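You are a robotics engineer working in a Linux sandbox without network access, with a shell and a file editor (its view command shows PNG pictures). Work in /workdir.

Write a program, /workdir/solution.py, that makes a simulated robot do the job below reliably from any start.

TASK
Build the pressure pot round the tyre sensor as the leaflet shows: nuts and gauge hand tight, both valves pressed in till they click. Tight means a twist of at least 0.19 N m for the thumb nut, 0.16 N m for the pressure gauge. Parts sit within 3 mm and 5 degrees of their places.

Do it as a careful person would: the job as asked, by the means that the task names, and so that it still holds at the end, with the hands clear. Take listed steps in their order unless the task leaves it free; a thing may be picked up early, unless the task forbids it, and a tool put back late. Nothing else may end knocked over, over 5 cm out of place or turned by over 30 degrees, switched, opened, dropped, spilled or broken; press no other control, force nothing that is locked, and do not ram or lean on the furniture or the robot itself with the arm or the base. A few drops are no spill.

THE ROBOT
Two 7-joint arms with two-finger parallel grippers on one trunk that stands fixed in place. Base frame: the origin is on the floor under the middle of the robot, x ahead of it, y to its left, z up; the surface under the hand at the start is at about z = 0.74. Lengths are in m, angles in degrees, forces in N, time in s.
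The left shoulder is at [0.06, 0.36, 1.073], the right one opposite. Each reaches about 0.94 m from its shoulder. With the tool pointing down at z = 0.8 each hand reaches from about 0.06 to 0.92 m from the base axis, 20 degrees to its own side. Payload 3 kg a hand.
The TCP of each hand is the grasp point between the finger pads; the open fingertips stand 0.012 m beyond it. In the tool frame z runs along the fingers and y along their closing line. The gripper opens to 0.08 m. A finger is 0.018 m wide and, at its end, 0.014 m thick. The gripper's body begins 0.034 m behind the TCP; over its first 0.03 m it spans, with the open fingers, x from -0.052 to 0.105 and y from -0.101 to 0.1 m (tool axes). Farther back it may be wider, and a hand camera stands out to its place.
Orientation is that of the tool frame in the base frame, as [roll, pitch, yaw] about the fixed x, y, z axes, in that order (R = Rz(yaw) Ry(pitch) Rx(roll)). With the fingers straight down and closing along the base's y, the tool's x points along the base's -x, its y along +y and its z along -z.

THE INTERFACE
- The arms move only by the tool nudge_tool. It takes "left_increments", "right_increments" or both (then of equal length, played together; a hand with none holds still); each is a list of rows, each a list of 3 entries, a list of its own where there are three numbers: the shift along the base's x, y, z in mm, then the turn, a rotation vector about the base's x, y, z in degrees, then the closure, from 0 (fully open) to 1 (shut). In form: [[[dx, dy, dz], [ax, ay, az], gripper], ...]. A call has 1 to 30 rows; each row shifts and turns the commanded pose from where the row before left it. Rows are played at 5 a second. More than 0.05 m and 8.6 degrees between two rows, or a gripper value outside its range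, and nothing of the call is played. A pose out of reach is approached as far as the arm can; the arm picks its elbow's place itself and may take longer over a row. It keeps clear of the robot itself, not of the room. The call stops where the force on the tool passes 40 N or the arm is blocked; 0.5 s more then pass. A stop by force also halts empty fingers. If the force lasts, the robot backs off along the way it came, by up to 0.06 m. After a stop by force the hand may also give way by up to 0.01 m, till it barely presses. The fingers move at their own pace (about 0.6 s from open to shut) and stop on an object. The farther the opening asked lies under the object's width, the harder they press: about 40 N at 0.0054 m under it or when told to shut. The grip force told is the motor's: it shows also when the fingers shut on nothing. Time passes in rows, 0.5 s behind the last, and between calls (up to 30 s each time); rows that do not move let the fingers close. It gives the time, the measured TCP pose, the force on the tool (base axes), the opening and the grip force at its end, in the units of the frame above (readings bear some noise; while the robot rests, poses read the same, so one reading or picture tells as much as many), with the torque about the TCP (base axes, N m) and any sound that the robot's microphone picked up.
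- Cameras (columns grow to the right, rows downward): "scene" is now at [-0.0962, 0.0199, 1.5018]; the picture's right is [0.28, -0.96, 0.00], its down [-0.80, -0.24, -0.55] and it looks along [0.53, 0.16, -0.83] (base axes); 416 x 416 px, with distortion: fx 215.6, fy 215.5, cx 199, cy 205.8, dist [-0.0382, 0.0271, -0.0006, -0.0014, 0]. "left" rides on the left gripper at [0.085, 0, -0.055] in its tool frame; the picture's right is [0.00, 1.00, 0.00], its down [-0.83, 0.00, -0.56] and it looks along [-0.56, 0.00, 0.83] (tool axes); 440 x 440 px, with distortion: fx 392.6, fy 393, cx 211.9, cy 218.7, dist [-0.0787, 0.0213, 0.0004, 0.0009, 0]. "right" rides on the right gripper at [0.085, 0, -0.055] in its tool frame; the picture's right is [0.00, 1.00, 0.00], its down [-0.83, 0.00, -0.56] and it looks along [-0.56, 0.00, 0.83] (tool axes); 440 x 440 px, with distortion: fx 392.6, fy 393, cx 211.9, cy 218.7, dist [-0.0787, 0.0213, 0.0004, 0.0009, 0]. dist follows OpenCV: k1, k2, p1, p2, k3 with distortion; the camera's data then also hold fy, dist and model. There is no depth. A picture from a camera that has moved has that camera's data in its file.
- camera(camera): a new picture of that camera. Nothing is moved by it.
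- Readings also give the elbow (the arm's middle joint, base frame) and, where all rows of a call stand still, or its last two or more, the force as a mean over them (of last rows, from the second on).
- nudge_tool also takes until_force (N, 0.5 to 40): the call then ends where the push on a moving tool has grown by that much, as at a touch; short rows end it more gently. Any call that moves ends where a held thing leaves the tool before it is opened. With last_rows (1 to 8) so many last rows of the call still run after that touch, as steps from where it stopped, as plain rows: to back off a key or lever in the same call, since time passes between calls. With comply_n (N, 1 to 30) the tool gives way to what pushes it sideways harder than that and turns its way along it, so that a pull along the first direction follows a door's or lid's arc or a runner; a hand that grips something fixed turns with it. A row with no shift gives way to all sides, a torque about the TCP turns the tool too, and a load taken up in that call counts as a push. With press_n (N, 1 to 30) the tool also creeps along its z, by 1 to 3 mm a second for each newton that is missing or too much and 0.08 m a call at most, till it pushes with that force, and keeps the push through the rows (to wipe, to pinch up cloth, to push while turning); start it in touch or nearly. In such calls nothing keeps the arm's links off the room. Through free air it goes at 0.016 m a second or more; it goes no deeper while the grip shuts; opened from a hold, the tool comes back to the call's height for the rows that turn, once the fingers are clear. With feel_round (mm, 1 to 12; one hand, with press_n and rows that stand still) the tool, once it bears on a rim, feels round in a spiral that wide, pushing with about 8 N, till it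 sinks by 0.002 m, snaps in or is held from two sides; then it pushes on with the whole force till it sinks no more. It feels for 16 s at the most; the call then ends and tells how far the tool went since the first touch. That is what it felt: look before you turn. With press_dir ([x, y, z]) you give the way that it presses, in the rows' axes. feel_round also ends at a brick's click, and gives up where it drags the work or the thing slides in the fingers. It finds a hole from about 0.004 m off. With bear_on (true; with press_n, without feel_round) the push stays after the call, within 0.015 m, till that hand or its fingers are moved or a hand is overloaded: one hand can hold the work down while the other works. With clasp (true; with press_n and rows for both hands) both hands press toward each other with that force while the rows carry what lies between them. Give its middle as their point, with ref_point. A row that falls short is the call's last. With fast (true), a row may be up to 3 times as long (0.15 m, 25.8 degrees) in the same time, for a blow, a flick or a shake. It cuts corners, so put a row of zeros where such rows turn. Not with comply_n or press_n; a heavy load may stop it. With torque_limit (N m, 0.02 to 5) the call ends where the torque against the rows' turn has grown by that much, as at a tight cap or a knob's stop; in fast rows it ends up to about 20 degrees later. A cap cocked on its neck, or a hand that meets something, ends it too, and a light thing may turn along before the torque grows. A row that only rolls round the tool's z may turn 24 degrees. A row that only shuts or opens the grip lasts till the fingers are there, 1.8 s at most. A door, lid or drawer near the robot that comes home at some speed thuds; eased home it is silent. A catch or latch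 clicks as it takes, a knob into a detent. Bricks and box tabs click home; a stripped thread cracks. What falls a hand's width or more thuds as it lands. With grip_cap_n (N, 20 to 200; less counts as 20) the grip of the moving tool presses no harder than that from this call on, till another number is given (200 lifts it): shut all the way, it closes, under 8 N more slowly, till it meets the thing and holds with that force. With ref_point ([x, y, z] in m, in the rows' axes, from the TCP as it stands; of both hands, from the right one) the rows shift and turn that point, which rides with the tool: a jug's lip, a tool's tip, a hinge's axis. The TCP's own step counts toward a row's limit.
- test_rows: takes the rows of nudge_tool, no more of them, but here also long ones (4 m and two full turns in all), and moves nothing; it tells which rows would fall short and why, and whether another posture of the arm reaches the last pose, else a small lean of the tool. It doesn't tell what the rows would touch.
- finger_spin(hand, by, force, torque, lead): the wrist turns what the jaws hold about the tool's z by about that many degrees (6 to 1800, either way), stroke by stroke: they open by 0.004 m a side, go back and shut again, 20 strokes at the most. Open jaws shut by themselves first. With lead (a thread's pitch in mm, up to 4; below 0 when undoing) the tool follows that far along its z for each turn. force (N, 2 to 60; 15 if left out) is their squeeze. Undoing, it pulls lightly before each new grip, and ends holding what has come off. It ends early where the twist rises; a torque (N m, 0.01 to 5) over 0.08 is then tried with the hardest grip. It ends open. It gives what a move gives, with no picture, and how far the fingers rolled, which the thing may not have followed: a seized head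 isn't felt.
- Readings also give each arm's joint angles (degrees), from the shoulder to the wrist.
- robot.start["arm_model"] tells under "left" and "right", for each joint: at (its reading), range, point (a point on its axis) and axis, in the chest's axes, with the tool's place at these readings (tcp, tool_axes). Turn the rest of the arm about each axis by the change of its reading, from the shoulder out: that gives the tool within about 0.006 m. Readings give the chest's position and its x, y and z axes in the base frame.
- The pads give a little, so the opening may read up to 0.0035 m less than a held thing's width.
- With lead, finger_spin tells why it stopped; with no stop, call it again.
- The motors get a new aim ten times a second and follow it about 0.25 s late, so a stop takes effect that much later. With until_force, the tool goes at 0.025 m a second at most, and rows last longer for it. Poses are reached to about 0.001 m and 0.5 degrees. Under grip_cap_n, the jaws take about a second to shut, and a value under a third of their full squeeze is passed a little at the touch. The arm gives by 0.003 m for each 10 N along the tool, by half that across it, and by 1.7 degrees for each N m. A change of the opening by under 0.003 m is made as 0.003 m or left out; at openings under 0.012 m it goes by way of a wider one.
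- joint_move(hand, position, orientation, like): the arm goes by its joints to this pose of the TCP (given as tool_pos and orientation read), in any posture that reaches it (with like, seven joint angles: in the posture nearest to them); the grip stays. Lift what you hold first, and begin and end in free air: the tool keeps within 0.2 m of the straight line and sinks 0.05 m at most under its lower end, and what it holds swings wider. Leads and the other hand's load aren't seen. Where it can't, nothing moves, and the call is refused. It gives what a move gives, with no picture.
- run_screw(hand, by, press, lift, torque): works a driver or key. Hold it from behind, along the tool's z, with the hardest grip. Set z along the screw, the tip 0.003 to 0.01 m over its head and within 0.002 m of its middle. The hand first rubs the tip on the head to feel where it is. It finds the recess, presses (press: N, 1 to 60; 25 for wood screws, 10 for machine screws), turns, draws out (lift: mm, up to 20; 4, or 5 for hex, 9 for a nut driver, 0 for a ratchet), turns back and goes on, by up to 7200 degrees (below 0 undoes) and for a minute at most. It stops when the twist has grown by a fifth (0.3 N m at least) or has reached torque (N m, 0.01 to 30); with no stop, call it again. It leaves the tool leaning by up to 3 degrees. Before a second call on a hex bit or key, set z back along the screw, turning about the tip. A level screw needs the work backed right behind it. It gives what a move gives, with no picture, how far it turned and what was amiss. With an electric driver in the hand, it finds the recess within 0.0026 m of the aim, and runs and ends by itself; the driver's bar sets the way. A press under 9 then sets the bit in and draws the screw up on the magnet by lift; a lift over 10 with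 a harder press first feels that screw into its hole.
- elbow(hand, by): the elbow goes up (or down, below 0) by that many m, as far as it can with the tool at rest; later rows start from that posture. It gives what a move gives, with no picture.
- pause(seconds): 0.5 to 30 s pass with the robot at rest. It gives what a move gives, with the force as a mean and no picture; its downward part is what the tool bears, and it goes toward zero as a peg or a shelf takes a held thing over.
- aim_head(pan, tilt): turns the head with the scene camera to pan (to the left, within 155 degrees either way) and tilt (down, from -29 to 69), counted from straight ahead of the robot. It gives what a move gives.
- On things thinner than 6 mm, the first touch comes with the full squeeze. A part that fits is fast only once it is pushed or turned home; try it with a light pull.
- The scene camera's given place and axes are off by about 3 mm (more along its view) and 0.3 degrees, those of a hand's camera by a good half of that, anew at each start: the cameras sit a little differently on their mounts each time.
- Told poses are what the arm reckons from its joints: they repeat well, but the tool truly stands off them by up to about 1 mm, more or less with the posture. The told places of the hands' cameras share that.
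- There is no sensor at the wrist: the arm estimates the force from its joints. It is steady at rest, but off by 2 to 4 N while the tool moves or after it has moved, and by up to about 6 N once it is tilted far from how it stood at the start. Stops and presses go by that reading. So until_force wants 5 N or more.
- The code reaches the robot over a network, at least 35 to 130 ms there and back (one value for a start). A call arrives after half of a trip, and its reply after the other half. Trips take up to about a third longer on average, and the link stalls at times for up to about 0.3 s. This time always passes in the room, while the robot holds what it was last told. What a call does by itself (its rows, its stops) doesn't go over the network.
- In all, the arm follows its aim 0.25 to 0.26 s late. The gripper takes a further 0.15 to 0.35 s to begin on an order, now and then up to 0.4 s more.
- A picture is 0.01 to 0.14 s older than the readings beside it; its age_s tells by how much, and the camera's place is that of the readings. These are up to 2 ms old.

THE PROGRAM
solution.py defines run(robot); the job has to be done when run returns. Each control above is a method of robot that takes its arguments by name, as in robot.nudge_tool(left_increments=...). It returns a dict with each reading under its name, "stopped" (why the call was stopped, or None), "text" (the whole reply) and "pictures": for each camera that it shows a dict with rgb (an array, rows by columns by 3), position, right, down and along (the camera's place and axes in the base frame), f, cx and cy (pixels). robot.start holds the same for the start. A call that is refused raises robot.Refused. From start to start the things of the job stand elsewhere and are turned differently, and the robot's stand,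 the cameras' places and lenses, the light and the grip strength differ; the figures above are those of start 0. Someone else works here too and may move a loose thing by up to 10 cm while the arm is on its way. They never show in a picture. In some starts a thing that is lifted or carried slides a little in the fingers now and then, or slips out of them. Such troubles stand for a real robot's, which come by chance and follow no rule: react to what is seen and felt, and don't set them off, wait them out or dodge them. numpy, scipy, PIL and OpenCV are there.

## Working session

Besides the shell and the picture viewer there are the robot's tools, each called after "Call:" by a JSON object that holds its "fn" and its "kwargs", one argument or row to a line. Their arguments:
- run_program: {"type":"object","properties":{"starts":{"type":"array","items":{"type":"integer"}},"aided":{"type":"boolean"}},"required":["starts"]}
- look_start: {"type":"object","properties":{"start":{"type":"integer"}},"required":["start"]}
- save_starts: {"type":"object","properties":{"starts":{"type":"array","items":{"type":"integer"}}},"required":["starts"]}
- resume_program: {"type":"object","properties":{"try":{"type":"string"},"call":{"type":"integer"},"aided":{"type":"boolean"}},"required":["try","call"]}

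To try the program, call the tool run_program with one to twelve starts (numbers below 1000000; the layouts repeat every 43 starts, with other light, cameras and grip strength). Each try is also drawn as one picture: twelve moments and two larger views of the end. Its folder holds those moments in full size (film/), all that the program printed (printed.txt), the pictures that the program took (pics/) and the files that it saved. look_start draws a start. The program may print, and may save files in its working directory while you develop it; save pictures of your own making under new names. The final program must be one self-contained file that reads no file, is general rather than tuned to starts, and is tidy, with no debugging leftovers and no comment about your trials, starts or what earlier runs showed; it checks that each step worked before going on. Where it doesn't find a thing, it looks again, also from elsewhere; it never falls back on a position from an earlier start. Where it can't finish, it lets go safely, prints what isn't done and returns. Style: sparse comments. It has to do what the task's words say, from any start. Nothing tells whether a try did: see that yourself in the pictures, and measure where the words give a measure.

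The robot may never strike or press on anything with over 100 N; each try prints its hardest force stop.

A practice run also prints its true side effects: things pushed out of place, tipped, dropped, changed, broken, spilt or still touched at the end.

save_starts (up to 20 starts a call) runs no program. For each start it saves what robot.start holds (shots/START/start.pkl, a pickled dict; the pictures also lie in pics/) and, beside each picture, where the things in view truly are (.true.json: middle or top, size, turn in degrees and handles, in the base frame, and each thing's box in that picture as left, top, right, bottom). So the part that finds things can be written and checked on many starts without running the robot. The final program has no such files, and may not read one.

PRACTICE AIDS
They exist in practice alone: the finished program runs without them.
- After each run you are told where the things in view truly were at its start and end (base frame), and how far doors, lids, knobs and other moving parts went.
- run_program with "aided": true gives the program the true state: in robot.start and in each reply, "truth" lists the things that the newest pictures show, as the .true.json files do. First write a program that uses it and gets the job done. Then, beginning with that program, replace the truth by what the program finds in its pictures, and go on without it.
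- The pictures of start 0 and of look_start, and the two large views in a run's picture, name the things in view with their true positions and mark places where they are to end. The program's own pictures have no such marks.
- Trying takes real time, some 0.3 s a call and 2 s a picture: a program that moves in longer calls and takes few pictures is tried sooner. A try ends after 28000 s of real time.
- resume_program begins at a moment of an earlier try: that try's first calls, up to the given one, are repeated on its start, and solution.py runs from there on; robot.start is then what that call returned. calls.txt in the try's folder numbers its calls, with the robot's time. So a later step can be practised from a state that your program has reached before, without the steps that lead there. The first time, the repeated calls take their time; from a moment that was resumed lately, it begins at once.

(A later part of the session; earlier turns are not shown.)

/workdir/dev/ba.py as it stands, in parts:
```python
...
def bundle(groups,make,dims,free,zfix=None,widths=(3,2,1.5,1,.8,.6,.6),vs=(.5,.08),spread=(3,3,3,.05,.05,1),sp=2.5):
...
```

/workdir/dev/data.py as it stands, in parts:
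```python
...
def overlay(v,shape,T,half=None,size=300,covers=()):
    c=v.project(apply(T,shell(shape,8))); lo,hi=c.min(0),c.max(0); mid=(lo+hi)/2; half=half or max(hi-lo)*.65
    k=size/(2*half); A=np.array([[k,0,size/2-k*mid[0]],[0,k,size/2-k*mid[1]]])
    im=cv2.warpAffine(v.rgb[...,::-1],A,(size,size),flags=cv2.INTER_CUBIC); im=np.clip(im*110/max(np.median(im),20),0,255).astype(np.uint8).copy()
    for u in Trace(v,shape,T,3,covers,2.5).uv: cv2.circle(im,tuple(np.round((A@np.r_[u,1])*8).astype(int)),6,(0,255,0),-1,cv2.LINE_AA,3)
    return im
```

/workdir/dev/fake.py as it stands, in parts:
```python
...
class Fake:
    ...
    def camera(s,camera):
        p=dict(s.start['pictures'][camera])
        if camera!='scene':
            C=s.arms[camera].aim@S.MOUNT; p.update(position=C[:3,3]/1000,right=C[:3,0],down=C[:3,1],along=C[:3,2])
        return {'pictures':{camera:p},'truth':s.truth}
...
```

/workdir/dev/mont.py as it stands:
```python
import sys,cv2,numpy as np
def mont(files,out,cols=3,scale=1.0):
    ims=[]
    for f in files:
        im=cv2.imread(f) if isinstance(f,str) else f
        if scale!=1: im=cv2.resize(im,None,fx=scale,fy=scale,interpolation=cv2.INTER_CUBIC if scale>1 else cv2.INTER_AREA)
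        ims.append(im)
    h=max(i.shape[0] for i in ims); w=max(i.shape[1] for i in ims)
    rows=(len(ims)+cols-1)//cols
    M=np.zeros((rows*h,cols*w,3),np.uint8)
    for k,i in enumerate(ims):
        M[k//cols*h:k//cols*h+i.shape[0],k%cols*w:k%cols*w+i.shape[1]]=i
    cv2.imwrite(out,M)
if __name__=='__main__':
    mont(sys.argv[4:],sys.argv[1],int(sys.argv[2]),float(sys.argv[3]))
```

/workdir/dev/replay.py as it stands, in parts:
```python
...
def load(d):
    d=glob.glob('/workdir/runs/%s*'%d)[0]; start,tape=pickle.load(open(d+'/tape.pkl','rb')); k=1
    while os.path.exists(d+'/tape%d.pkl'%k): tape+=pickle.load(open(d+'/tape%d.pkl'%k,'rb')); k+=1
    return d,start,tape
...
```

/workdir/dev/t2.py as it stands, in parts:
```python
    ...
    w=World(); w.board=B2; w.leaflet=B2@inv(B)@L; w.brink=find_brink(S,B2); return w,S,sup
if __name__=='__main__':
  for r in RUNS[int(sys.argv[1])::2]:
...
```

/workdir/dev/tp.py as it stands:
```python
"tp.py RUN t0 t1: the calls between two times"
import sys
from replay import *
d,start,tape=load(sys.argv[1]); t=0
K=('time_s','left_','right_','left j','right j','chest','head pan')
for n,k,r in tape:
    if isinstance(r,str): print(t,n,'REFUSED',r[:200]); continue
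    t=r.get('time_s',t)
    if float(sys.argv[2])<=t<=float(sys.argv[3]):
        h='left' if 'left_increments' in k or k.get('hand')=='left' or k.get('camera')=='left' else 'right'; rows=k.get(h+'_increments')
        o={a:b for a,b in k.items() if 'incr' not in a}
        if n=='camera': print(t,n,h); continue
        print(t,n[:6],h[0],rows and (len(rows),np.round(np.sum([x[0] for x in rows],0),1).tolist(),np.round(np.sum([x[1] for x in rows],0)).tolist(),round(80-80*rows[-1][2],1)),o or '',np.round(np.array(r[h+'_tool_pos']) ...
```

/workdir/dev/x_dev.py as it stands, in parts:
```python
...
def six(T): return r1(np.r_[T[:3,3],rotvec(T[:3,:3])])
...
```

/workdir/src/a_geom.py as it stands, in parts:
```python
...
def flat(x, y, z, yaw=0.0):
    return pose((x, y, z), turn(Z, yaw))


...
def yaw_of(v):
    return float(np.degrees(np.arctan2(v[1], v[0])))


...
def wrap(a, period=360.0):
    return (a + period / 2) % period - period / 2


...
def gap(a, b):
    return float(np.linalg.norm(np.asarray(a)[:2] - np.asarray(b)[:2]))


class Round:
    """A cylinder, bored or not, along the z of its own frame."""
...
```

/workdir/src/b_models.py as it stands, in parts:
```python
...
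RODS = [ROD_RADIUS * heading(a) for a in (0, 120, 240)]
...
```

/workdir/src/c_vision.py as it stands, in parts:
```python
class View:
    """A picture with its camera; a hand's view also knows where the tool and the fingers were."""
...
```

View /workdir/v/m.jpg

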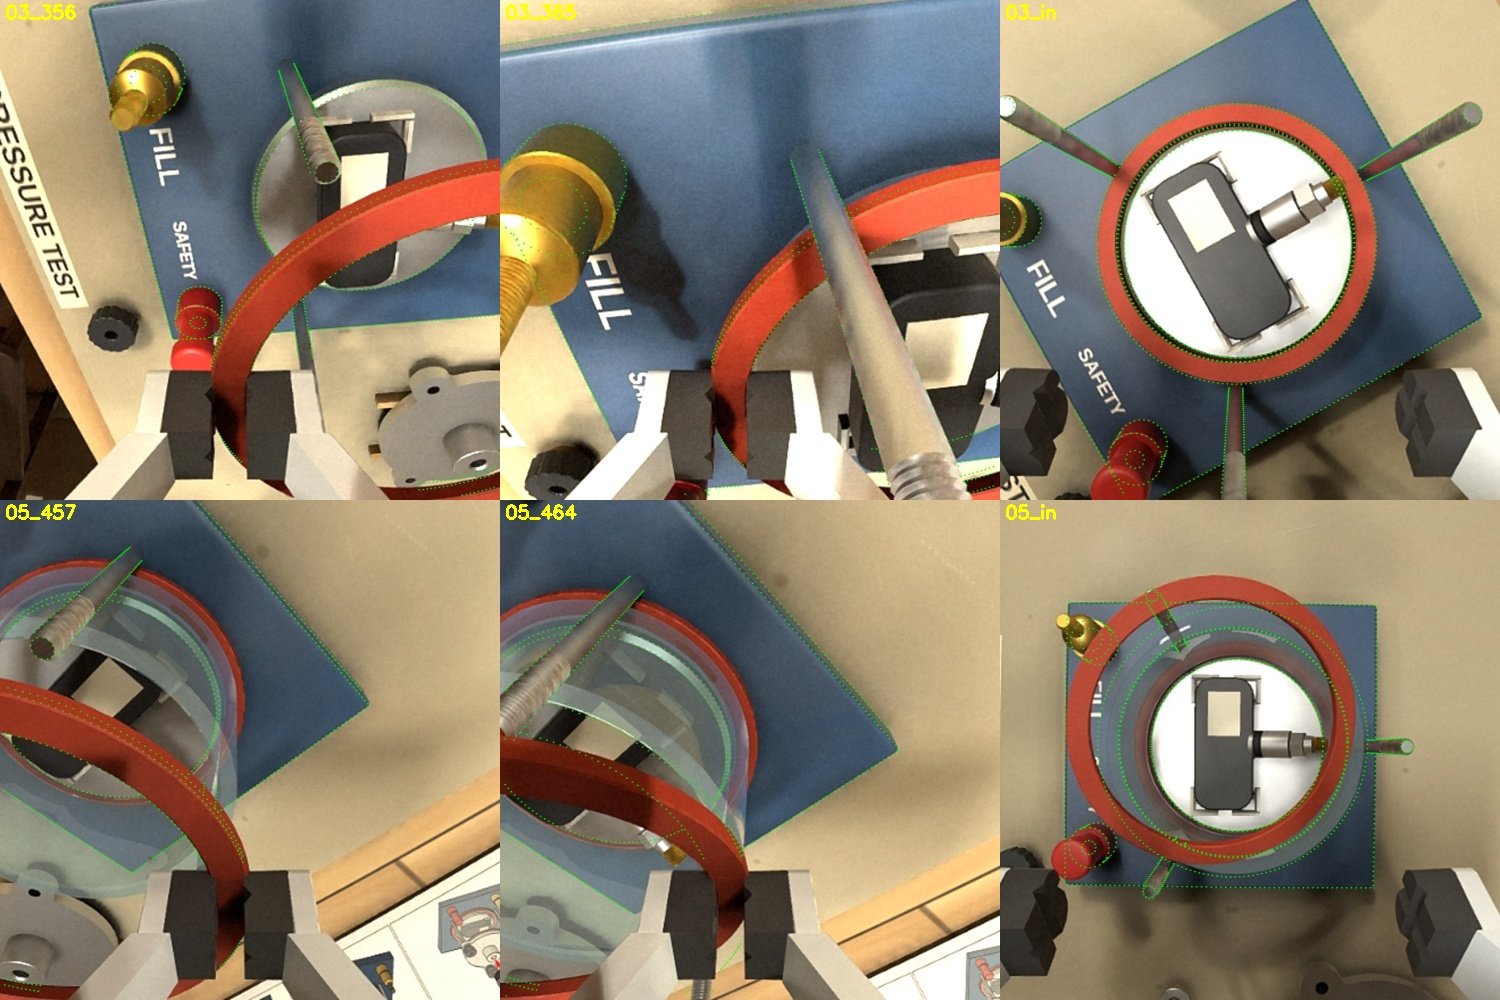

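```bash
cd /workdir/dev; cat views.py; cat ba.py; python3 tp.py 027 340 358 | cut -c1-220;  python3 tp.py 027 443 470 | cut -c1-220; ls ../runs/027_start1/pics | tr '\n' ' ' | cut -c1-1500
```

```text
from replay import *
def views_of(run,stop=1e9):
    "all hand views of a run, with that run's job"
    V=[]
    def patch(g):
        p=g['Arm'].picture
        def pic(s):
            v=p(s); v.held=s.held and (s.held.kind,s.hold); v.time=s.link.state['time_s']; V.append(v); return v
        g['Arm'].picture=pic; g['log']=g['snap']=g['keep']=lambda *a:0; J.clear(); f=g['Mover'].__init__
        def init(s,r): f(s,r); J.append(s)
        g['Mover'].__init__=init
    J=[]; g,L=replay(run,patch=patch,stop=stop); return V,J[0],g
from data import *
from scipy.spatial import cKDTree
def bundle(groups,make,dims,free,zfix=None,widths=(3,2,1.5,1,.8,.6,.6),vs=(.5,.08),spread=(3,3,3,.05,.05,1),sp=2.5):
    "groups: [[views, T, covers]]; every group has its pose, every view a small offset"
    dims=dict(dims); n=len(free); off=[np.zeros(6+6*len(g[0])) for g in groups]; cams=[[v.camera.copy() for v in g[0]] for g in groups]
    for width in widths:
        shape=make(**dims); S=np.zeros((n,n)); b=np.zeros(n); back=[]; sups=[]
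        for gi,(views,T,cov) in enumerate(groups):
            m=6+6*len(views); pr=np.diag(1/np.r_[spread,([vs[0]]*3+[vs[1]]*3)*len(views)]**2); H=np.zeros((m+n,m+n)); g=np.zeros(m+n); H[:m,:m]=pr; g[:m]=-pr@off[gi]
            for i,v in enumerate(views):
                t=Trace(v,shape,T,2.5*width+2,cov,sp)
                if len(t.P)<5: continue
                J=np.zeros((len(t.P),m+n)); J[:,:6]=t.about(T[:3,3]); J[:,6+6*i:12+6*i]=-t.about(v.eye); step=sp*np.linalg.norm(T[:3,3]-v.eye)/v.focal[0]
                pts=lambda sh:[apply(T@p.at,p.lines(apply(inv(T@p.at),v.eye),step)[0]) for p in sh]
                P0=pts(shape); idx=cKDTree(np.vstack(P0)).query(t.P)[1]
                for k,name in enumerate(free):
                    P1=pts(make(**{**dims,name:dims[name]+1e-5})); J[:,m+k]=(np.vstack([(q-p)/1e-5 if p.shape==q.shape else p*0 for p,q in zip(P0,P1)])[idx]*t.pull).sum(1)
                tg,su=t.match(np.zeros(len(J)),width); Jw=J.T*su/(2*width)**2; H+=Jw@J; g+=Jw@tg; sups.append(t.support(.8))
            A=np.linalg.solve(H[:m,:m],np.c_[H[:m,m:],g[:m]]); S+=H[m:,m:]-H[m:,:m]@A[:,:n]; b+=g[m:]-H[m:,:m]@A[:,n]; back.append(A)
        x=np.linalg.solve(S+np.eye(n)*.5,b)*1.3
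        for k,name in enumerate(free): dims[name]+=x[k]
        for gi,A in enumerate(back):
            y=A[:,n]-A[:,:n]@x; off[gi]+=y; groups[gi][1]=moved(groups[gi][1],y[:6])
            for i,v in enumerate(groups[gi][0]): v.camera=moved(cams[gi][i],off[gi][6+6*i:12+6*i])
    print({k:round(float(dims[k]),2) for k in free},'sup',np.concatenate(sups).mean().round(3)); print('z',np.round([g[1][2,3] for g in groups],1),'view rms',np.vstack([o[6:].reshape(-1,6) for o in off]).std(0).round(2))
    return dims
def groups_of(kind,runs=RUNS,least=150,far=1e9):
    G=[]
    for r in runs:
        R=Run(r); L=pickle.load(open(r+'/located.pkl','rb'))
        for l in L:
            if l[1]==kind:
                V=[v for v in R.views if np.linalg.norm(v.eye-l[2][:3,3])<far and len(Trace(v,SHAPES[kind],l[2],3).P)>least]
                if V: G.append([V,l[2],[(SHAPES[m[1]],m[2]) for m in L if m is not l and gap(m[2][:3,3],l[2][:3,3])<150]])
    return G
340.1 nudge_ l (29, [26.5, -17.7, -41.9], [11.0, 3.0, 234.0], 80.0)  [634.8, 392.1, 816.9] F [-0.8, 0.3, 0.2] Tz -0.24 w 79.8 0.1 
340.1 camera left
342.1 nudge_ l (1, [0.0, 0.0, 0.0], [0.0, 0.0, 0.0], 20.1)  [634.8, 392.1, 817.1] F [-0.9, 0.3, 0.3] Tz -0.23 w 20.3 0.0 
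342.9 nudge_ l (1, [0.3, -0.9, -7.6], [1.0, 0.0, -0.0], 20.1)  [635.9, 391.7, 809.5] F [-1.2, -0.4, 0.5] Tz -0.14 w 20.3 0.0 
345.5 nudge_ l (10, [-0.1, -0.1, -37.0], [0.0, -0.0, 0.0], 20.1) {'until_force': 9} [635.4, 390.8, 772.4] F [-0.8, 0.3, 0.6] Tz -0.14 w 20.3 0.2 
346.4 nudge_ l (1, [0.7, 0.3, -0.3], [-0.0, 0.0, -0.0], 20.1)  [636.1, 391.3, 772.6] F [-0.4, 0.3, 0.2] Tz -0.11 w 20.3 0.1 
347.2 nudge_ l (1, [0.2, -0.1, -0.5], [0.0, 0.0, 0.0], 20.1)  [636.5, 391.1, 771.3] F [-0.5, 0.4, 0.6] Tz -0.03 w 20.3 0.1 
348.6 nudge_ l (1, [0.0, 0.0, 0.0], [0.0, 0.0, 0.0], 0.0)  [636.5, 391.0, 771.4] F [-0.6, 0.6, 0.3] Tz -0.04 w 7.3 37.2 
350.1 nudge_ l (4, [0.0, 0.0, 30.0], [0.0, -0.0, 0.0], 0.0)  [636.5, 391.8, 802.2] F [-0.5, 1.0, 0.1] Tz -0.26 w 7.3 37.2 
356.4 nudge_ l (28, [-43.3, -319.2, 77.2], [-0.0, -0.0, -181.0], 0.0)  [592.9, 71.9, 879.2] F [-0.8, 0.2, -0.1] Tz -0.08 w 7.3 36.8 
356.4 camera left
357.7 nudge_ l (1, [0.3, 0.1, -6.6], [-1.0, -1.0, 0.0], 0.0)  [592.8, 71.9, 872.6] F [0.6, 0.7, -0.3] Tz -0.14 w 7.3 36.4 
357.7 camera left
445.1 nudge_ l (6, [35.7, -12.2, -41.4], [5.0, -1.0, 42.0], 80.0)  [783.1, 407.3, 816.4] F [0.6, 0.5, -0.4] Tz -0.22 w 80.0 0.0 
445.1 camera left
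446.8 nudge_ l (1, [0.0, 0.0, 0.0], [0.0, 0.0, 0.0], 20.1)  [783.3, 407.5, 816.9] F [0.5, 0.6, -0.1] Tz -0.22 w 20.3 0.0 
447.6 nudge_ l (1, [0.1, -0.1, -8.0], [0.0, 0.0, -0.0], 20.1)  [784.1, 408.2, 809.7] F [0.3, 1.3, 0.9] Tz -0.23 w 20.3 0.2 
450.3 nudge_ l (10, [0.1, -0.2, -37.0], [-0.0, -0.0, 0.0], 20.1) {'until_force': 9} [783.4, 408.5, 772.0] F [-1.2, 0.9, 0.9] Tz -0.08 w 20.3 0.0 
451.1 nudge_ l (1, [1.3, -1.6, 0.1], [0.0, 0.0, -0.0], 20.1)  [785.1, 406.4, 772.2] F [-0.9, 0.8, 1.7] Tz -0.14 w 20.3 0.0 
452.3 nudge_ l (1, [0.0, 0.0, 0.0], [0.0, 0.0, 0.0], 0.0)  [785.1, 406.4, 772.2] F [-0.9, 0.7, 1.6] Tz -0.16 w 6.1 37.0 
453.8 nudge_ l (4, [0.0, 0.0, 30.0], [0.0, -0.0, 0.0], 0.0)  [784.7, 406.4, 802.6] F [-1.0, 1.9, -0.6] Tz -0.2 w 6.1 36.6 
457.3 nudge_ l (13, [-105.2, -300.3, 76.5], [0.0, 0.0, 35.0], 0.0)  [680.2, 106.5, 878.7] F [-2.3, 1.3, -0.2] Tz -0.18 w 6.1 37.1 
457.3 camera left
458.5 nudge_ l (1, [-2.2, 1.3, -5.8], [-1.0, 0.0, -1.0], 0.0)  [678.1, 107.6, 872.4] F [-1.5, -0.2, -0.7] Tz -0.17 w 6.1 37.4 
458.5 camera left
459.7 nudge_ l (1, [-0.5, 0.9, 2.3], [-0.0, 2.0, -0.0], 0.0)  [677.7, 108.9, 874.8] F [-0.8, 0.1, -0.1] Tz -0.23 w 6.1 37.3 
460.5 nudge_ l (1, [-0.3, -0.0, 0.6], [0.0, 0.0, 0.0], 0.0)  [677.8, 108.8, 875.0] F [-1.0, 0.0, 0.0] Tz -0.23 w 6.1 37.1 
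461.3 nudge_ l (1, [-0.3, 0.0, 0.5], [0.0, 0.0, 0.0], 0.0)  [676.7, 108.6, 876.2] F [-1.0, -1.2, -0.3] Tz -0.23 w 6.1 37.2 
462.2 nudge_ l (1, [0.4, 0.2, -0.4], [0.0, 0.0, 0.0], 0.0)  [677.8, 108.9, 876.0] F [-1.2, -0.6, -0.2] Tz -0.21 w 6.1 36.9 
464.2 nudge_ l (7, [0.0, 0.0, -24.3], [-0.0, -0.0, 0.0], 0.0) {'until_force': 7} [677.2, 108.7, 853.1] F [-0.4, 1.5, 3.7] Tz -0.27 w 6.3 37.1 
464.2 camera left
465.4 nudge_ l (1, [0.3, -0.2, -0.3], [1.0, 2.0, -0.0], 0.0)  [677.5, 108.6, 851.3] F [-0.5, 1.0, 1.0] Tz -0.08 w 6.1 37.3 
466.2 nudge_ l (1, [0.1, -0.1, 1.0], [0.0, 0.0, 0.0], 0.0)  [677.6, 108.4, 852.4] F [-1.2, 1.0, 0.4] Tz -0.1 w 6.1 36.9 
467.8 nudge_ l (6, [0.0, 0.0, -8.7], [-0.0, -0.0, 0.0], 0.0) {'until_force': 7} [677.9, 108.9, 850.3] F [-0.6, -0.3, 1.6] Tz -0.15 w 6.1 36.7 stopped in row 5 (left hand): the force on the tool changed by as much as was 
469.1 nudge_ l (1, [0.0, 0.0, 0.0], [0.0, 0.0, 0.0], 15.1)  [677.5, 108.4, 849.1] F [-1.4, -0.4, 0.1] Tz -0.13 w 15.1 0.0 
032_left.json 032_left.png 036_right.json 036_right.png 038_right.json 038_right.png 041_right.json 041_right.png 055_right.json 055_right.png 057_right.json 057_right.png 065_right.json 065_right.png 075_right.json 075_right.png 096_right.json 096_right.png 098_right.json 098_right.png 101_right.json 101_right.png 111_right.json 111_right.png 122_right.json 122_right.png 124_right.json 124_right.png 127_right.json 127_right.png 139_right.json 139_right.png 141_right.json 141_right.png 147_right.json 147_right.png 153_right.json 153_right.png 173_left.json 173_left.png 175_left.json 175_left.png 177_left.json 177_left.png 186_left.json 186_left.png 188_left.json 188_left.png 198_left.json 198_left.png 200_left.json 200_left.png 203_left.json 203_left.png 205_left.json 205_left.png 207_left.json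 207_left.png 217_left.json 217_left.png 219_left.json 219_left.png 225_left.json 225_left.png 237_left.json 237_left.png 239_left.json 239_left.png 242_left.json 242_left.png 244_left.json 244_left.png 246_left.json 246_left.png 256_left.json 256_left.png 258_left.json 258_left.png 264_left.json 264_left.png 276_left.json 276_left.png 278_left.json 278_left.png 280_left.json 280_left.png 282_left.json 282_left.png 284_left.json 284_left.png 293_left.json 293_left.png 295_left.json 295_left.png 301_left.json 301_left.png 310_left.json 310_left.png 312_left.json 312_left.png 316_right.json 316_right.png 318_right.json 318_right.png 320_right.json 320_right.png 328_right.json 328_right.pn
```

```bash
cd /workdir; python3 - <<'E'
import cv2,numpy as np
d='runs/027_start1/pics/'
L=[cv2.resize(cv2.imread(d+f'{n}_left.png')[140:440,:],None,fx=1.7,fy=1.7,interpolation=cv2.INTER_CUBIC) for n in (225,237,278,293,295,301)]
L=[cv2.resize(cv2.imread(d+f'{n}_left.png')[140:440,:],None,fx=1.7,fy=1.7,interpolation=cv2.INTER_CUBIC) for n in (205,207,284,293)] if 0 else L
cv2.imwrite('v/m.jpg',np.vstack([np.hstack(L[k:k+2]) for k in (0,2,4)]))
E
grep camera runs/027_start1/calls.txt | awk '$2>330' | tr '\n' ';'
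```

```text
172 330.4 s camera;174 332.7 s camera;176 340.3 s camera;185 356.6 s camera;187 357.8 s camera;193 366.0 s camera;204 379.5 s camera;206 383.2 s camera;208 388.6 s camera;210 390.6 s camera;212 396.2 s camera;221 409.6 s camera;223 410.9 s camera;229 419.3 s camera;240 431.6 s camera;242 434.9 s camera;244 439.8 s camera;246 441.9 s camera;248 445.2 s camera;256 457.4 s camera;258 458.6 s camera;264 464.3 s camera;273 475.3 s camera;275 477.5 s camera;278 486.2 s camera;280 488.8 s camera;282 494.2 s camera;290 505.8 s camera;292 507.4 s camera;294 508.5 s camera;
```

```bash
cd /workdir/dev; cat > pv.py <<'E'
"pv.py RUN t...: the hand pictures taken at these times -> v/m.jpg"
import sys,cv2
from replay import *
def pics(run):
    d,start,tape=load(run); t=start.get('time_s',0); out=[]
    for n,k,r in tape:
        if isinstance(r,str): continue
        t=r.get('time_s',t)
        if n=='camera': out.append((t,np.asarray(r['pictures'][k['camera']]['rgb'],np.uint8)))
    return out
if __name__=='__main__':
    P=pics(sys.argv[1]); L=[]; n=len(sys.argv)-2; c=1 if n==1 else 2 if n<=4 else 3; s={1:1100,2:720,3:500}[c]
    for a in sys.argv[2:]:
        t,im=min(P,key=lambda p:abs(p[0]-float(a))); im=cv2.resize(im[...,::-1],(s,s),interpolation=cv2.INTER_CUBIC); im=np.clip((im/255.)**.75*255,0,255).astype(np.uint8); cv2.putText(im,str(t),(5,18),0,.6,(0,255,255),2); L.append(im)
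    while len(L)%c: L.append(L[0]*0)
    cv2.imwrite('/workdir/v/m.jpg',np.vstack([np.hstack(L[k:k+c]) for k in range(0,len(L),c)]))
E
python3 pv.py 027 340 356.4 445 457.3
```

```text
(no output)
```

View /workdir/v/m.jpg

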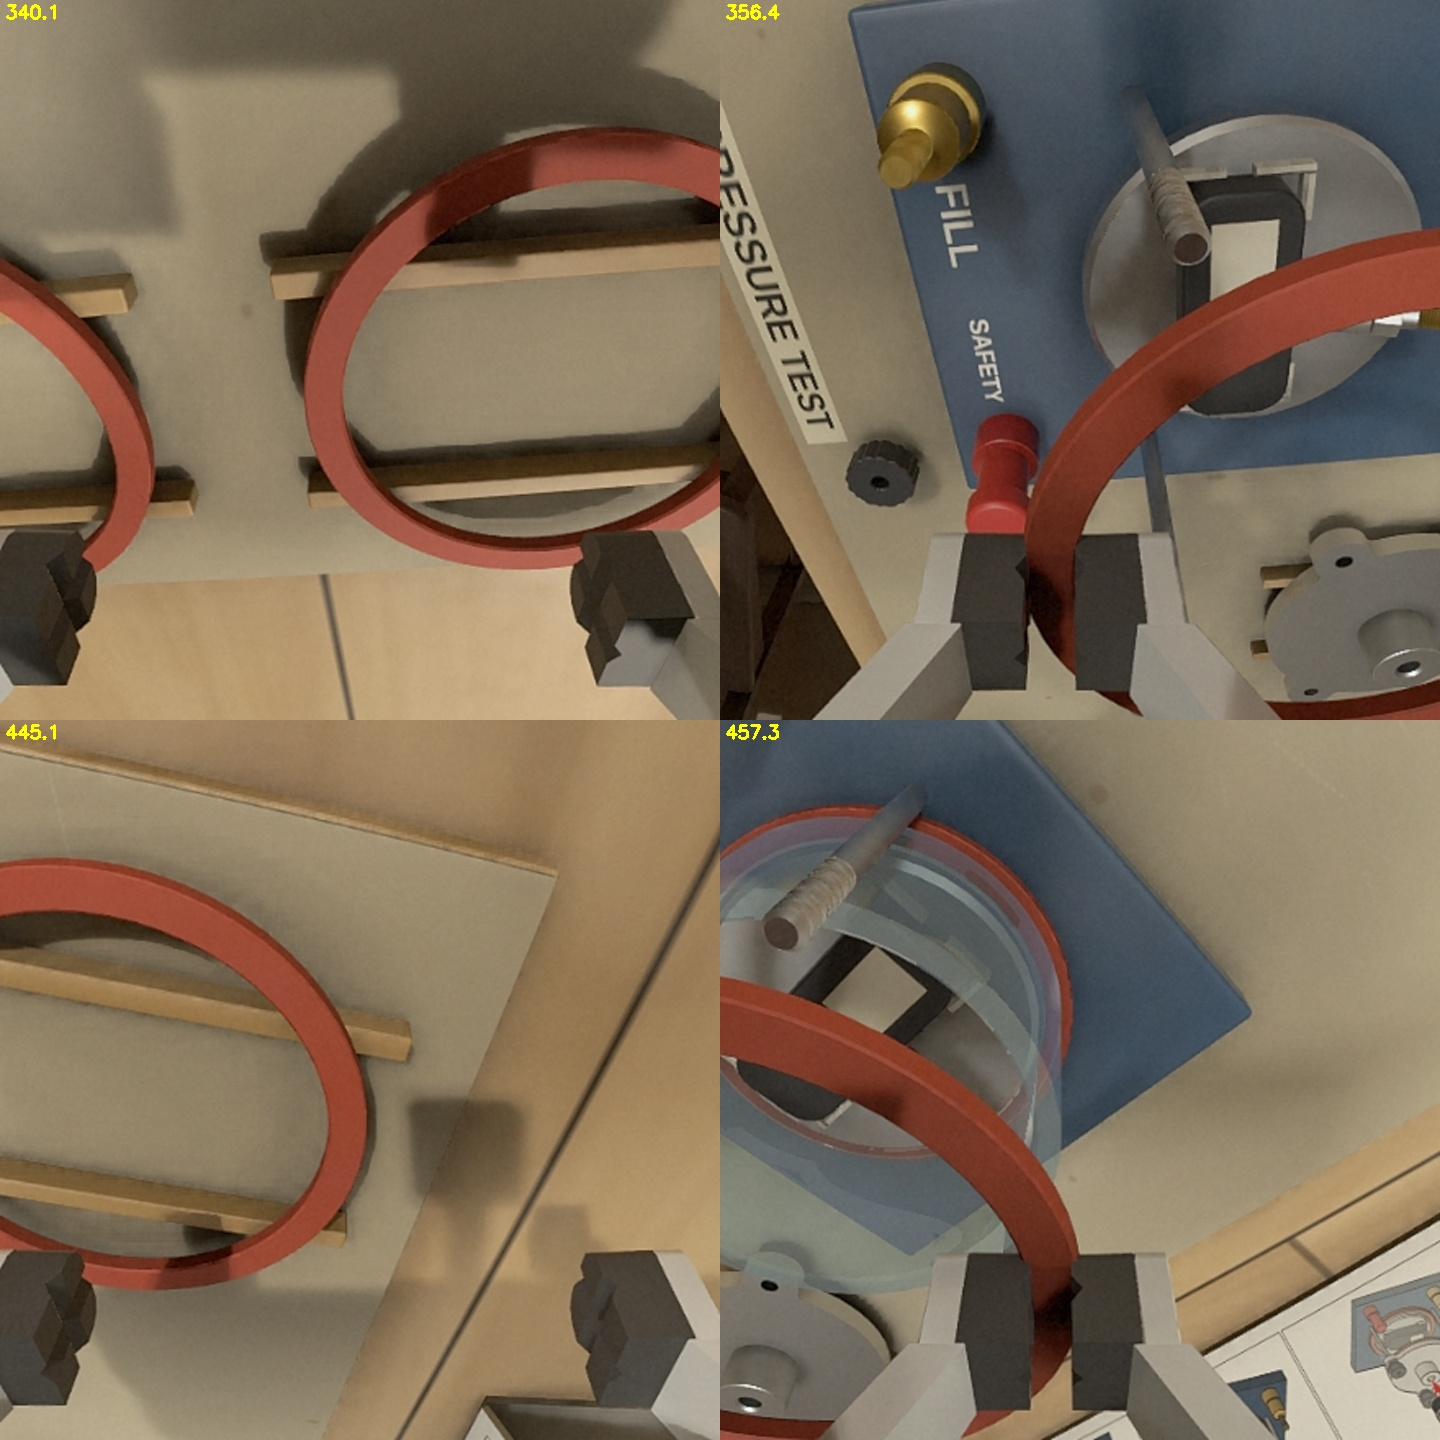

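```bash
cd /workdir/dev; cat data.py | head -50; python3 - <<'E'
import json,glob
for f in glob.glob('/workdir/shots/1/pics/*scene.true.json'):
    for t in json.load(open(f)) if isinstance(json.load(open(f)),list) else json.load(open(f)).get('things',[]):
        print({k:v for k,v in t.items() if k not in('box',)})
E
```

```text
import glob,json,sys,pickle,os,numpy as np,cv2
sys.path.insert(0,'/workdir/dev')
def source(skip=()):
    g={}
    for f in sorted(glob.glob('/workdir/src/*.py')):
        if not any(os.path.basename(f).startswith(k) for k in skip): exec(compile(open(f).read(),f,'exec'),g)
    return g
G=source(); globals().update({k:v for k,v in G.items() if not k.startswith('__')})
from lay import things
from mont import mont
RUNS=sorted(glob.glob('/workdir/runs/012_*')+glob.glob('/workdir/runs/013_*'))
KINDS={'pot base':'base','sealed tyre sensor':'sensor','rubber seal':'seal','pot tube':'tube','pot lid':'lid','thumb nut':'nut','pressure gauge':'gauge','filler valve':'filler valve','safety valve':'safety valve','thick washer':'washer'}
def pic(f):
    d=json.load(open(f[:-4]+'.json')); d['rgb']=cv2.imread(f)[...,::-1].copy(); return d
from types import SimpleNamespace as NS
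class Run:
    def __init__(s,r):
        s.dir=r; s.start=int(r.split('start')[-1]); s.truth=json.load(open(r+'/truth.json'))
        for t in things(s.start%43):
            if not any(u['name']==t['name'] and np.linalg.norm(np.array(u['centre'])-t['centre'])<.005 for u in s.truth): s.truth.append(t)
        F=sorted(glob.glob(r+'/pics/*.png')); log=json.load(open(r+'/log.json'))
        s.scene0=View(pic(F[2])); s.scene=View(pic(F[3])); F=F[4:]; assert len(F)==len(log)
        cache=r+'/mounts.pkl'
        if os.path.exists(cache): s.mounts=pickle.load(open(cache,'rb'))
        else:
            s.mounts={}
            for h in('left','right'):
                M=[find_mount(View(pic(f),NS(opening=l[6],mount=MOUNT))) for f,l in zip(F,log) if l[1]==h and l[0]=='survey']
                s.mounts[h]=max(M,key=lambda m:m[1])[0]; s.mounts[h+'all']=M
            pickle.dump(s.mounts,open(cache,'wb'))
        s.views=[]; s.arms={h:NS(opening=79.9,mount=s.mounts[h],tint=None) for h in('left','right')}
        for f,l in zip(F,log):
            v=View(pic(f),s.arms[l[1]]); v.tag=l[0]; v.hand=l[1]; v.file=f; s.views.append(v)
        b=[t for t in s.truth if 'board' in t['name']][0]; s.board=flat(b['centre'][0]*1000,b['centre'][1]*1000,BOARD_Z,b['yaw']+90)
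    def of(s,kind): return [t for t in s.truth if KINDS.get(t['name'])==kind]
def bgr(v,gain=1): return np.clip(v.rgb[...,::-1]*gain,0,255).astype(np.uint8)
def overlay(v,shape,T,half=None,size=300,covers=()):
    c=v.project(apply(T,shell(shape,8))); lo,hi=c.min(0),c.max(0); mid=(lo+hi)/2; half=half or max(hi-lo)*.65
    k=size/(2*half); A=np.array([[k,0,size/2-k*mid[0]],[0,k,size/2-k*mid[1]]])
    im=cv2.warpAffine(v.rgb[...,::-1],A,(size,size),flags=cv2.INTER_CUBIC); im=np.clip(im*110/max(np.median(im),20),0,255).astype(np.uint8).copy()
    for u in Trace(v,shape,T,3,covers,2.5).uv: cv2.circle(im,tuple(np.round((A@np.r_[u,1])*8).astype(int)),6,(0,255,0),-1,cv2.LINE_AA,3)
    return im
{'name': 'pot base', 'centre': [0.637, 0.066, 0.804], 'size': [0.16, 0.175, 0.106], 'yaw': -91.0, 'tilt': 0, 'foot_top_z': [0.751, 0.857]}
{'name': 'sealed tyre sensor', 'centre': [0.563, 0.219, 0.764], 'size': [0.067, 0.067, 0.025], 'yaw': 65.0, 'tilt': 0, 'foot_top_z': [0.751, 0.776]}
{'name': 'rubber seal', 'centre': [0.735, 0.395, 0.761], 'size': [0.113, 0.113, 0.005], 'yaw': -91.0, 'tilt': 0, 'foot_top_z': [0.759, 0.764]}
{'name': 'pot tube', 'centre': [0.718, 0.233, 0.778], 'size': [0.109, 0.109, 0.055], 'yaw': 6.0, 'tilt': 0, 'foot_top_z': [0.751, 0.806]}
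{'name': 'rubber seal', 'centre': [0.585, 0.397, 0.761], 'size': [0.113, 0.113, 0.005], 'yaw': -91.0, 'tilt': 0, 'foot_top_z': [0.759, 0.764]}
{'name': 'pot lid', 'centre': [0.733, -0.125, 0.773], 'size': [0.13, 0.13, 0.028], 'yaw': -91.0, 'tilt': 0, 'foot_top_z': [0.759, 0.787]}
{'name': 'thick washer', 'centre': [0.61, -0.084, 0.76], 'size': [0.018, 0.018, 0.003], 'yaw': -91.0, 'tilt': 0, 'foot_top_z': [0.759, 0.762]}
{'name': 'thick washer', 'centre': [0.61, -0.139, 0.76], 'size': [0.018, 0.018, 0.003], 'yaw': -91.0, 'tilt': 0, 'foot_top_z': [0.759, 0.762]}
{'name': 'thick washer', 'centre': [0.609, -0.194, 0.76], 'size': [0.018, 0.018, 0.003], 'yaw': -91.0, 'tilt': 0, 'foot_top_z': [0.759, 0.762]}
{'name': 'thumb nut', 'centre': [0.498, -0.248, 0.758], 'size': [0.026, 0.026, 0.015], 'yaw': 89.0, 'tilt': 0, 'foot_top_z': [0.751, 0.766]}
{'name': 'thumb nut', 'centre': [0.517, -0.007, 0.758], 'size': [0.026, 0.026, 0.015], 'yaw': 40.0, 'tilt': 0, 'foot_top_z': [0.751, 0.766]}
{'name': 'thumb nut', 'centre': [0.652, -0.307, 0.758], 'size': [0.026, 0.026, 0.015], 'yaw': 127.0, 'tilt': 0, 'foot_top_z': [0.751, 0.766]}
{'name': 'pressure gauge', 'centre': [0.739, -0.265, 0.776], 'size': [0.05, 0.05, 0.04], 'yaw': -91.0, 'tilt': 0, 'foot_top_z': [0.756, 0.796]}
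{'name': 'filler valve', 'centre': [0.497, -0.315, 0.76], 'size': [0.018, 0.018, 0.048], 'yaw': 36.0, 'tilt': 90, 'foot_top_z': [0.751, 0.769]}
{'name': 'safety valve', 'centre': [0.57, -0.209, 0.76], 'size': [0.02, 0.02, 0.038], 'yaw': 27.0, 'tilt': 84, 'foot_top_z': [0.748, 0.772]}
{'name': 'beige parts board', 'centre': [0.647, 0.066, 0.753], 'size': [0.8, 0.33, 0.026], 'yaw': -91.0, 'tilt': 0, 'foot_top_z': [0.74, 0.766]}
```

```bash
cd /workdir/dev; cat > cv.py <<'E'
"all hand views of a run from its tape, with the kept mounts (current sources)"
from data import *
from replay import load
import glob
def hand_views(run):
    d,start,tape=load(run); ks=sorted(glob.glob(d+'/k*.pkl')); k=pickle.load(open(ks[0],'rb')); st=start; out=[]
    arms={h:NS(mount=a[0],tint=a[1],name=h) for h,a in zip(('right','left'),k['arms'])}
    for n,a,r in tape:
        if isinstance(r,str): continue
        if 'time_s' in r: st=r
        if n=='camera' and a['camera']!='scene' and 'time_s' in st:
            h=a['camera']; arms[h].opening=1000*st[h+'_grip_width']; v=View(r['pictures'][h],arms[h]); v.time=st['time_s']; out.append(v)
    return out
def at(V,*ts): return [min(V,key=lambda v:abs(v.time-t)) for t in ts]
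def kept(run,name): return pickle.load(open(glob.glob('/workdir/runs/%s*'%run)[0]+'/'+name+'.pkl','rb'))
E
cat > b1.py <<'E'
from cv import *
from ba import bundle
V=hand_views('027'); k=kept('027','k03_step'); S=[t['T'] for t in k['things'] if t['kind']=='seal']
print([T[:3,3].round(1) for T in S])
def make(r,bore,h,z0): return [Round(r,z0,h,bore,colour='red')]
for h0 in (3.5,5):
    G=[]
    for ts in ((330.4,332.7,340.1),(439.8,441.9,445.1)):
        vs=at(V,*ts); T=min(S,key=lambda T:gap(T[:3,3],vs[0].eye+200*vs[0].camera[:3,2])); G.append([vs,flat(T[0,3],T[1,3],759),[]])
    bundle(G,make,dict(r=56.5,bore=48.3,h=h0,z0=0),['r','bore','h'],spread=(3,3,.3,.1,.1,.1),widths=(2,1.5,1,.8,.6,.6))
v=G[0][0][2]; T=G[0][1]
cv2.imwrite('/workdir/v/m.jpg',np.hstack([overlay(v,make(56.5,48.3,5,0),T,size=750),overlay(v,[],T,size=750) if 0 else overlay(G[0][0][0],make(56.5,48.3,5,0),T,size=750)]))
E
python3 b1.py
```

```text
[array([585.3, 395.7, 759. ]), array([735.3, 394.2, 759. ])]
{'r': 56.4, 'bore': 48.31, 'h': 4.08} sup 0.842
z [759.  758.9] view rms [0.13 0.24 0.19 0.03 0.01 0.01]
{'r': 56.39, 'bore': 48.3, 'h': 4.09} sup 0.842
z [759. 759.] view rms [0.01 0.02 0.06 0.01 0.01 0.  ]
```

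View /workdir/v/m.jpg

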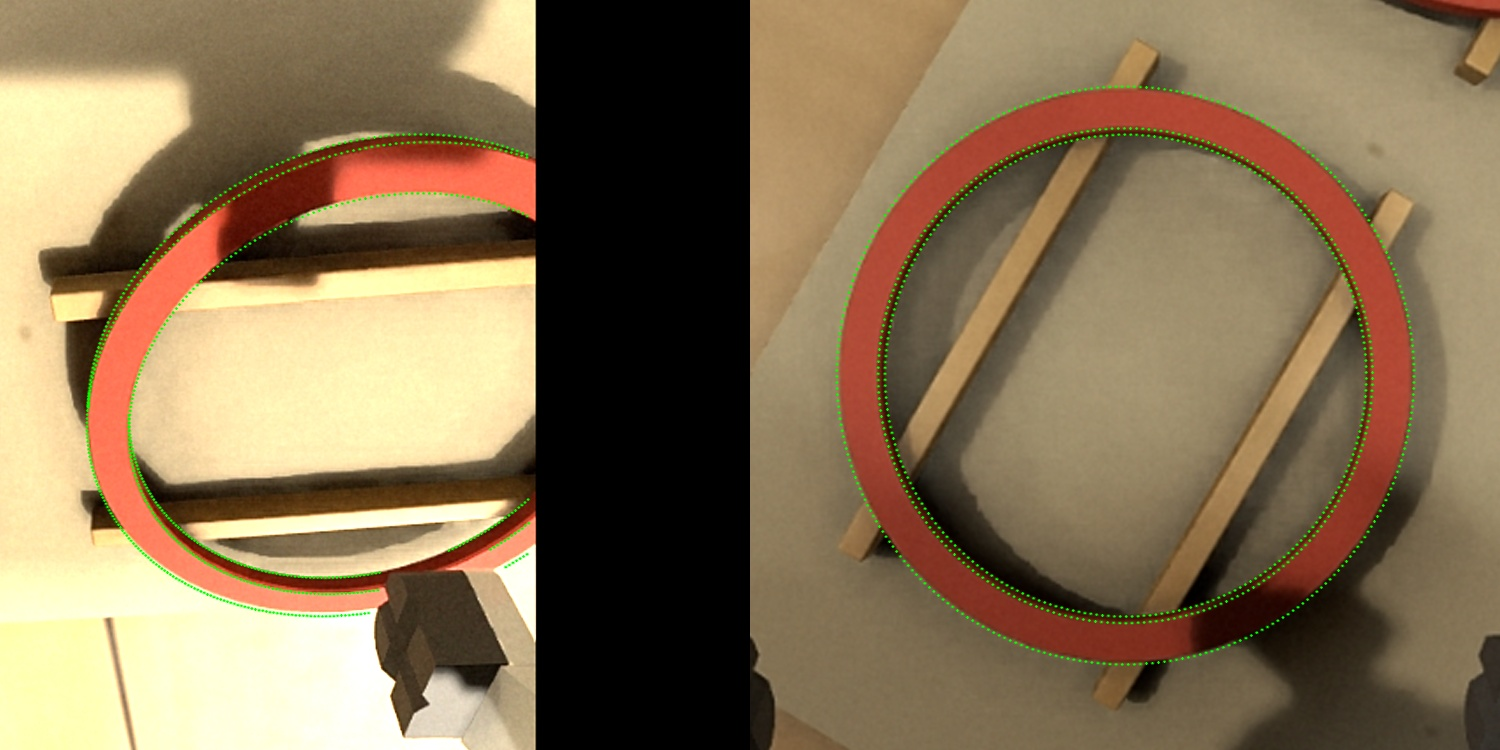

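```bash
cd /workdir/dev; cat > b2.py <<'E'
from cv import *
from ba import bundle
V=hand_views('027'); k=kept('027','k04_step'); get=lambda k,kind:[t['T'] for t in k['things'] if t['kind']==kind]
def tube(r,bore,h,z0): return [Round(r,z0,h,bore,colour='teal')]
T=get(k,'tube')[0]; G=[[at(V,388.4,390.4,396),flat(T[0,3],T[1,3],751),[]]]
d1=bundle(G,tube,dict(r=54.45,bore=48.4,h=54.5,z0=0),['r','bore','h'],spread=(3,3,.3,.1,.1,.1),widths=(2,1.5,1,.8,.6,.6))
a=overlay(G[0][0][0],tube(**d1),G[0][1],size=500); b=overlay(G[0][0][2],tube(**d1),G[0][1],size=500)
def lid(r,z0,h,rb,top,bb,re,be,R): return [Round(r,z0,h,arcs=lambda a: abs(wrap(a,120))>11.5),Round(rb,h,top,bb,holes='t'),*[Round(re,z0,h,be,flat(*(p*R/61),yaw_of(p)),arcs=lambda a: abs(wrap(a))<112) for p in RODS]]
T=get(k,'lid')[0]; print(six(T) if 0 else T[:3,3]); G=[[at(V,486,488.6,494),T,[]]]
d2=bundle(G,lid,dict(r=57,z0=.2,h=8,rb=15.7,top=28,bb=6.3,re=12,be=3.5,R=61),['r','h','rb','top','bb','re','be','R'],spread=(3,3,.3,.1,.1,2),widths=(2,1.5,1,.8,.6,.6))
print(G[0][1][:3,3])
c=[overlay(v,lid(**d2),G[0][1],size=500) for v in G[0][0]]
cv2.imwrite('/workdir/v/m.jpg',np.vstack([np.hstack([a,b,a*0]),np.hstack(c)]))
E
python3 b2.py
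```

```text
{'r': 54.4, 'bore': 48.33, 'h': 53.85} sup 0.575
z [750.9] view rms [0.12 0.29 0.06 0.02 0.04 0.01]
[ 724.75640569 -122.99469746  758.8       ]
{'r': 56.91, 'h': 7.69, 'rb': 16.14, 'top': 27.07, 'bb': 6.35, 're': 12.13, 'be': 3.44, 'R': 60.67} sup 0.62
z [758.9] view rms [0.07 0.33 0.35 0.04 0.04 0.01]
[ 724.85565149 -124.09953697  758.88418847]
```

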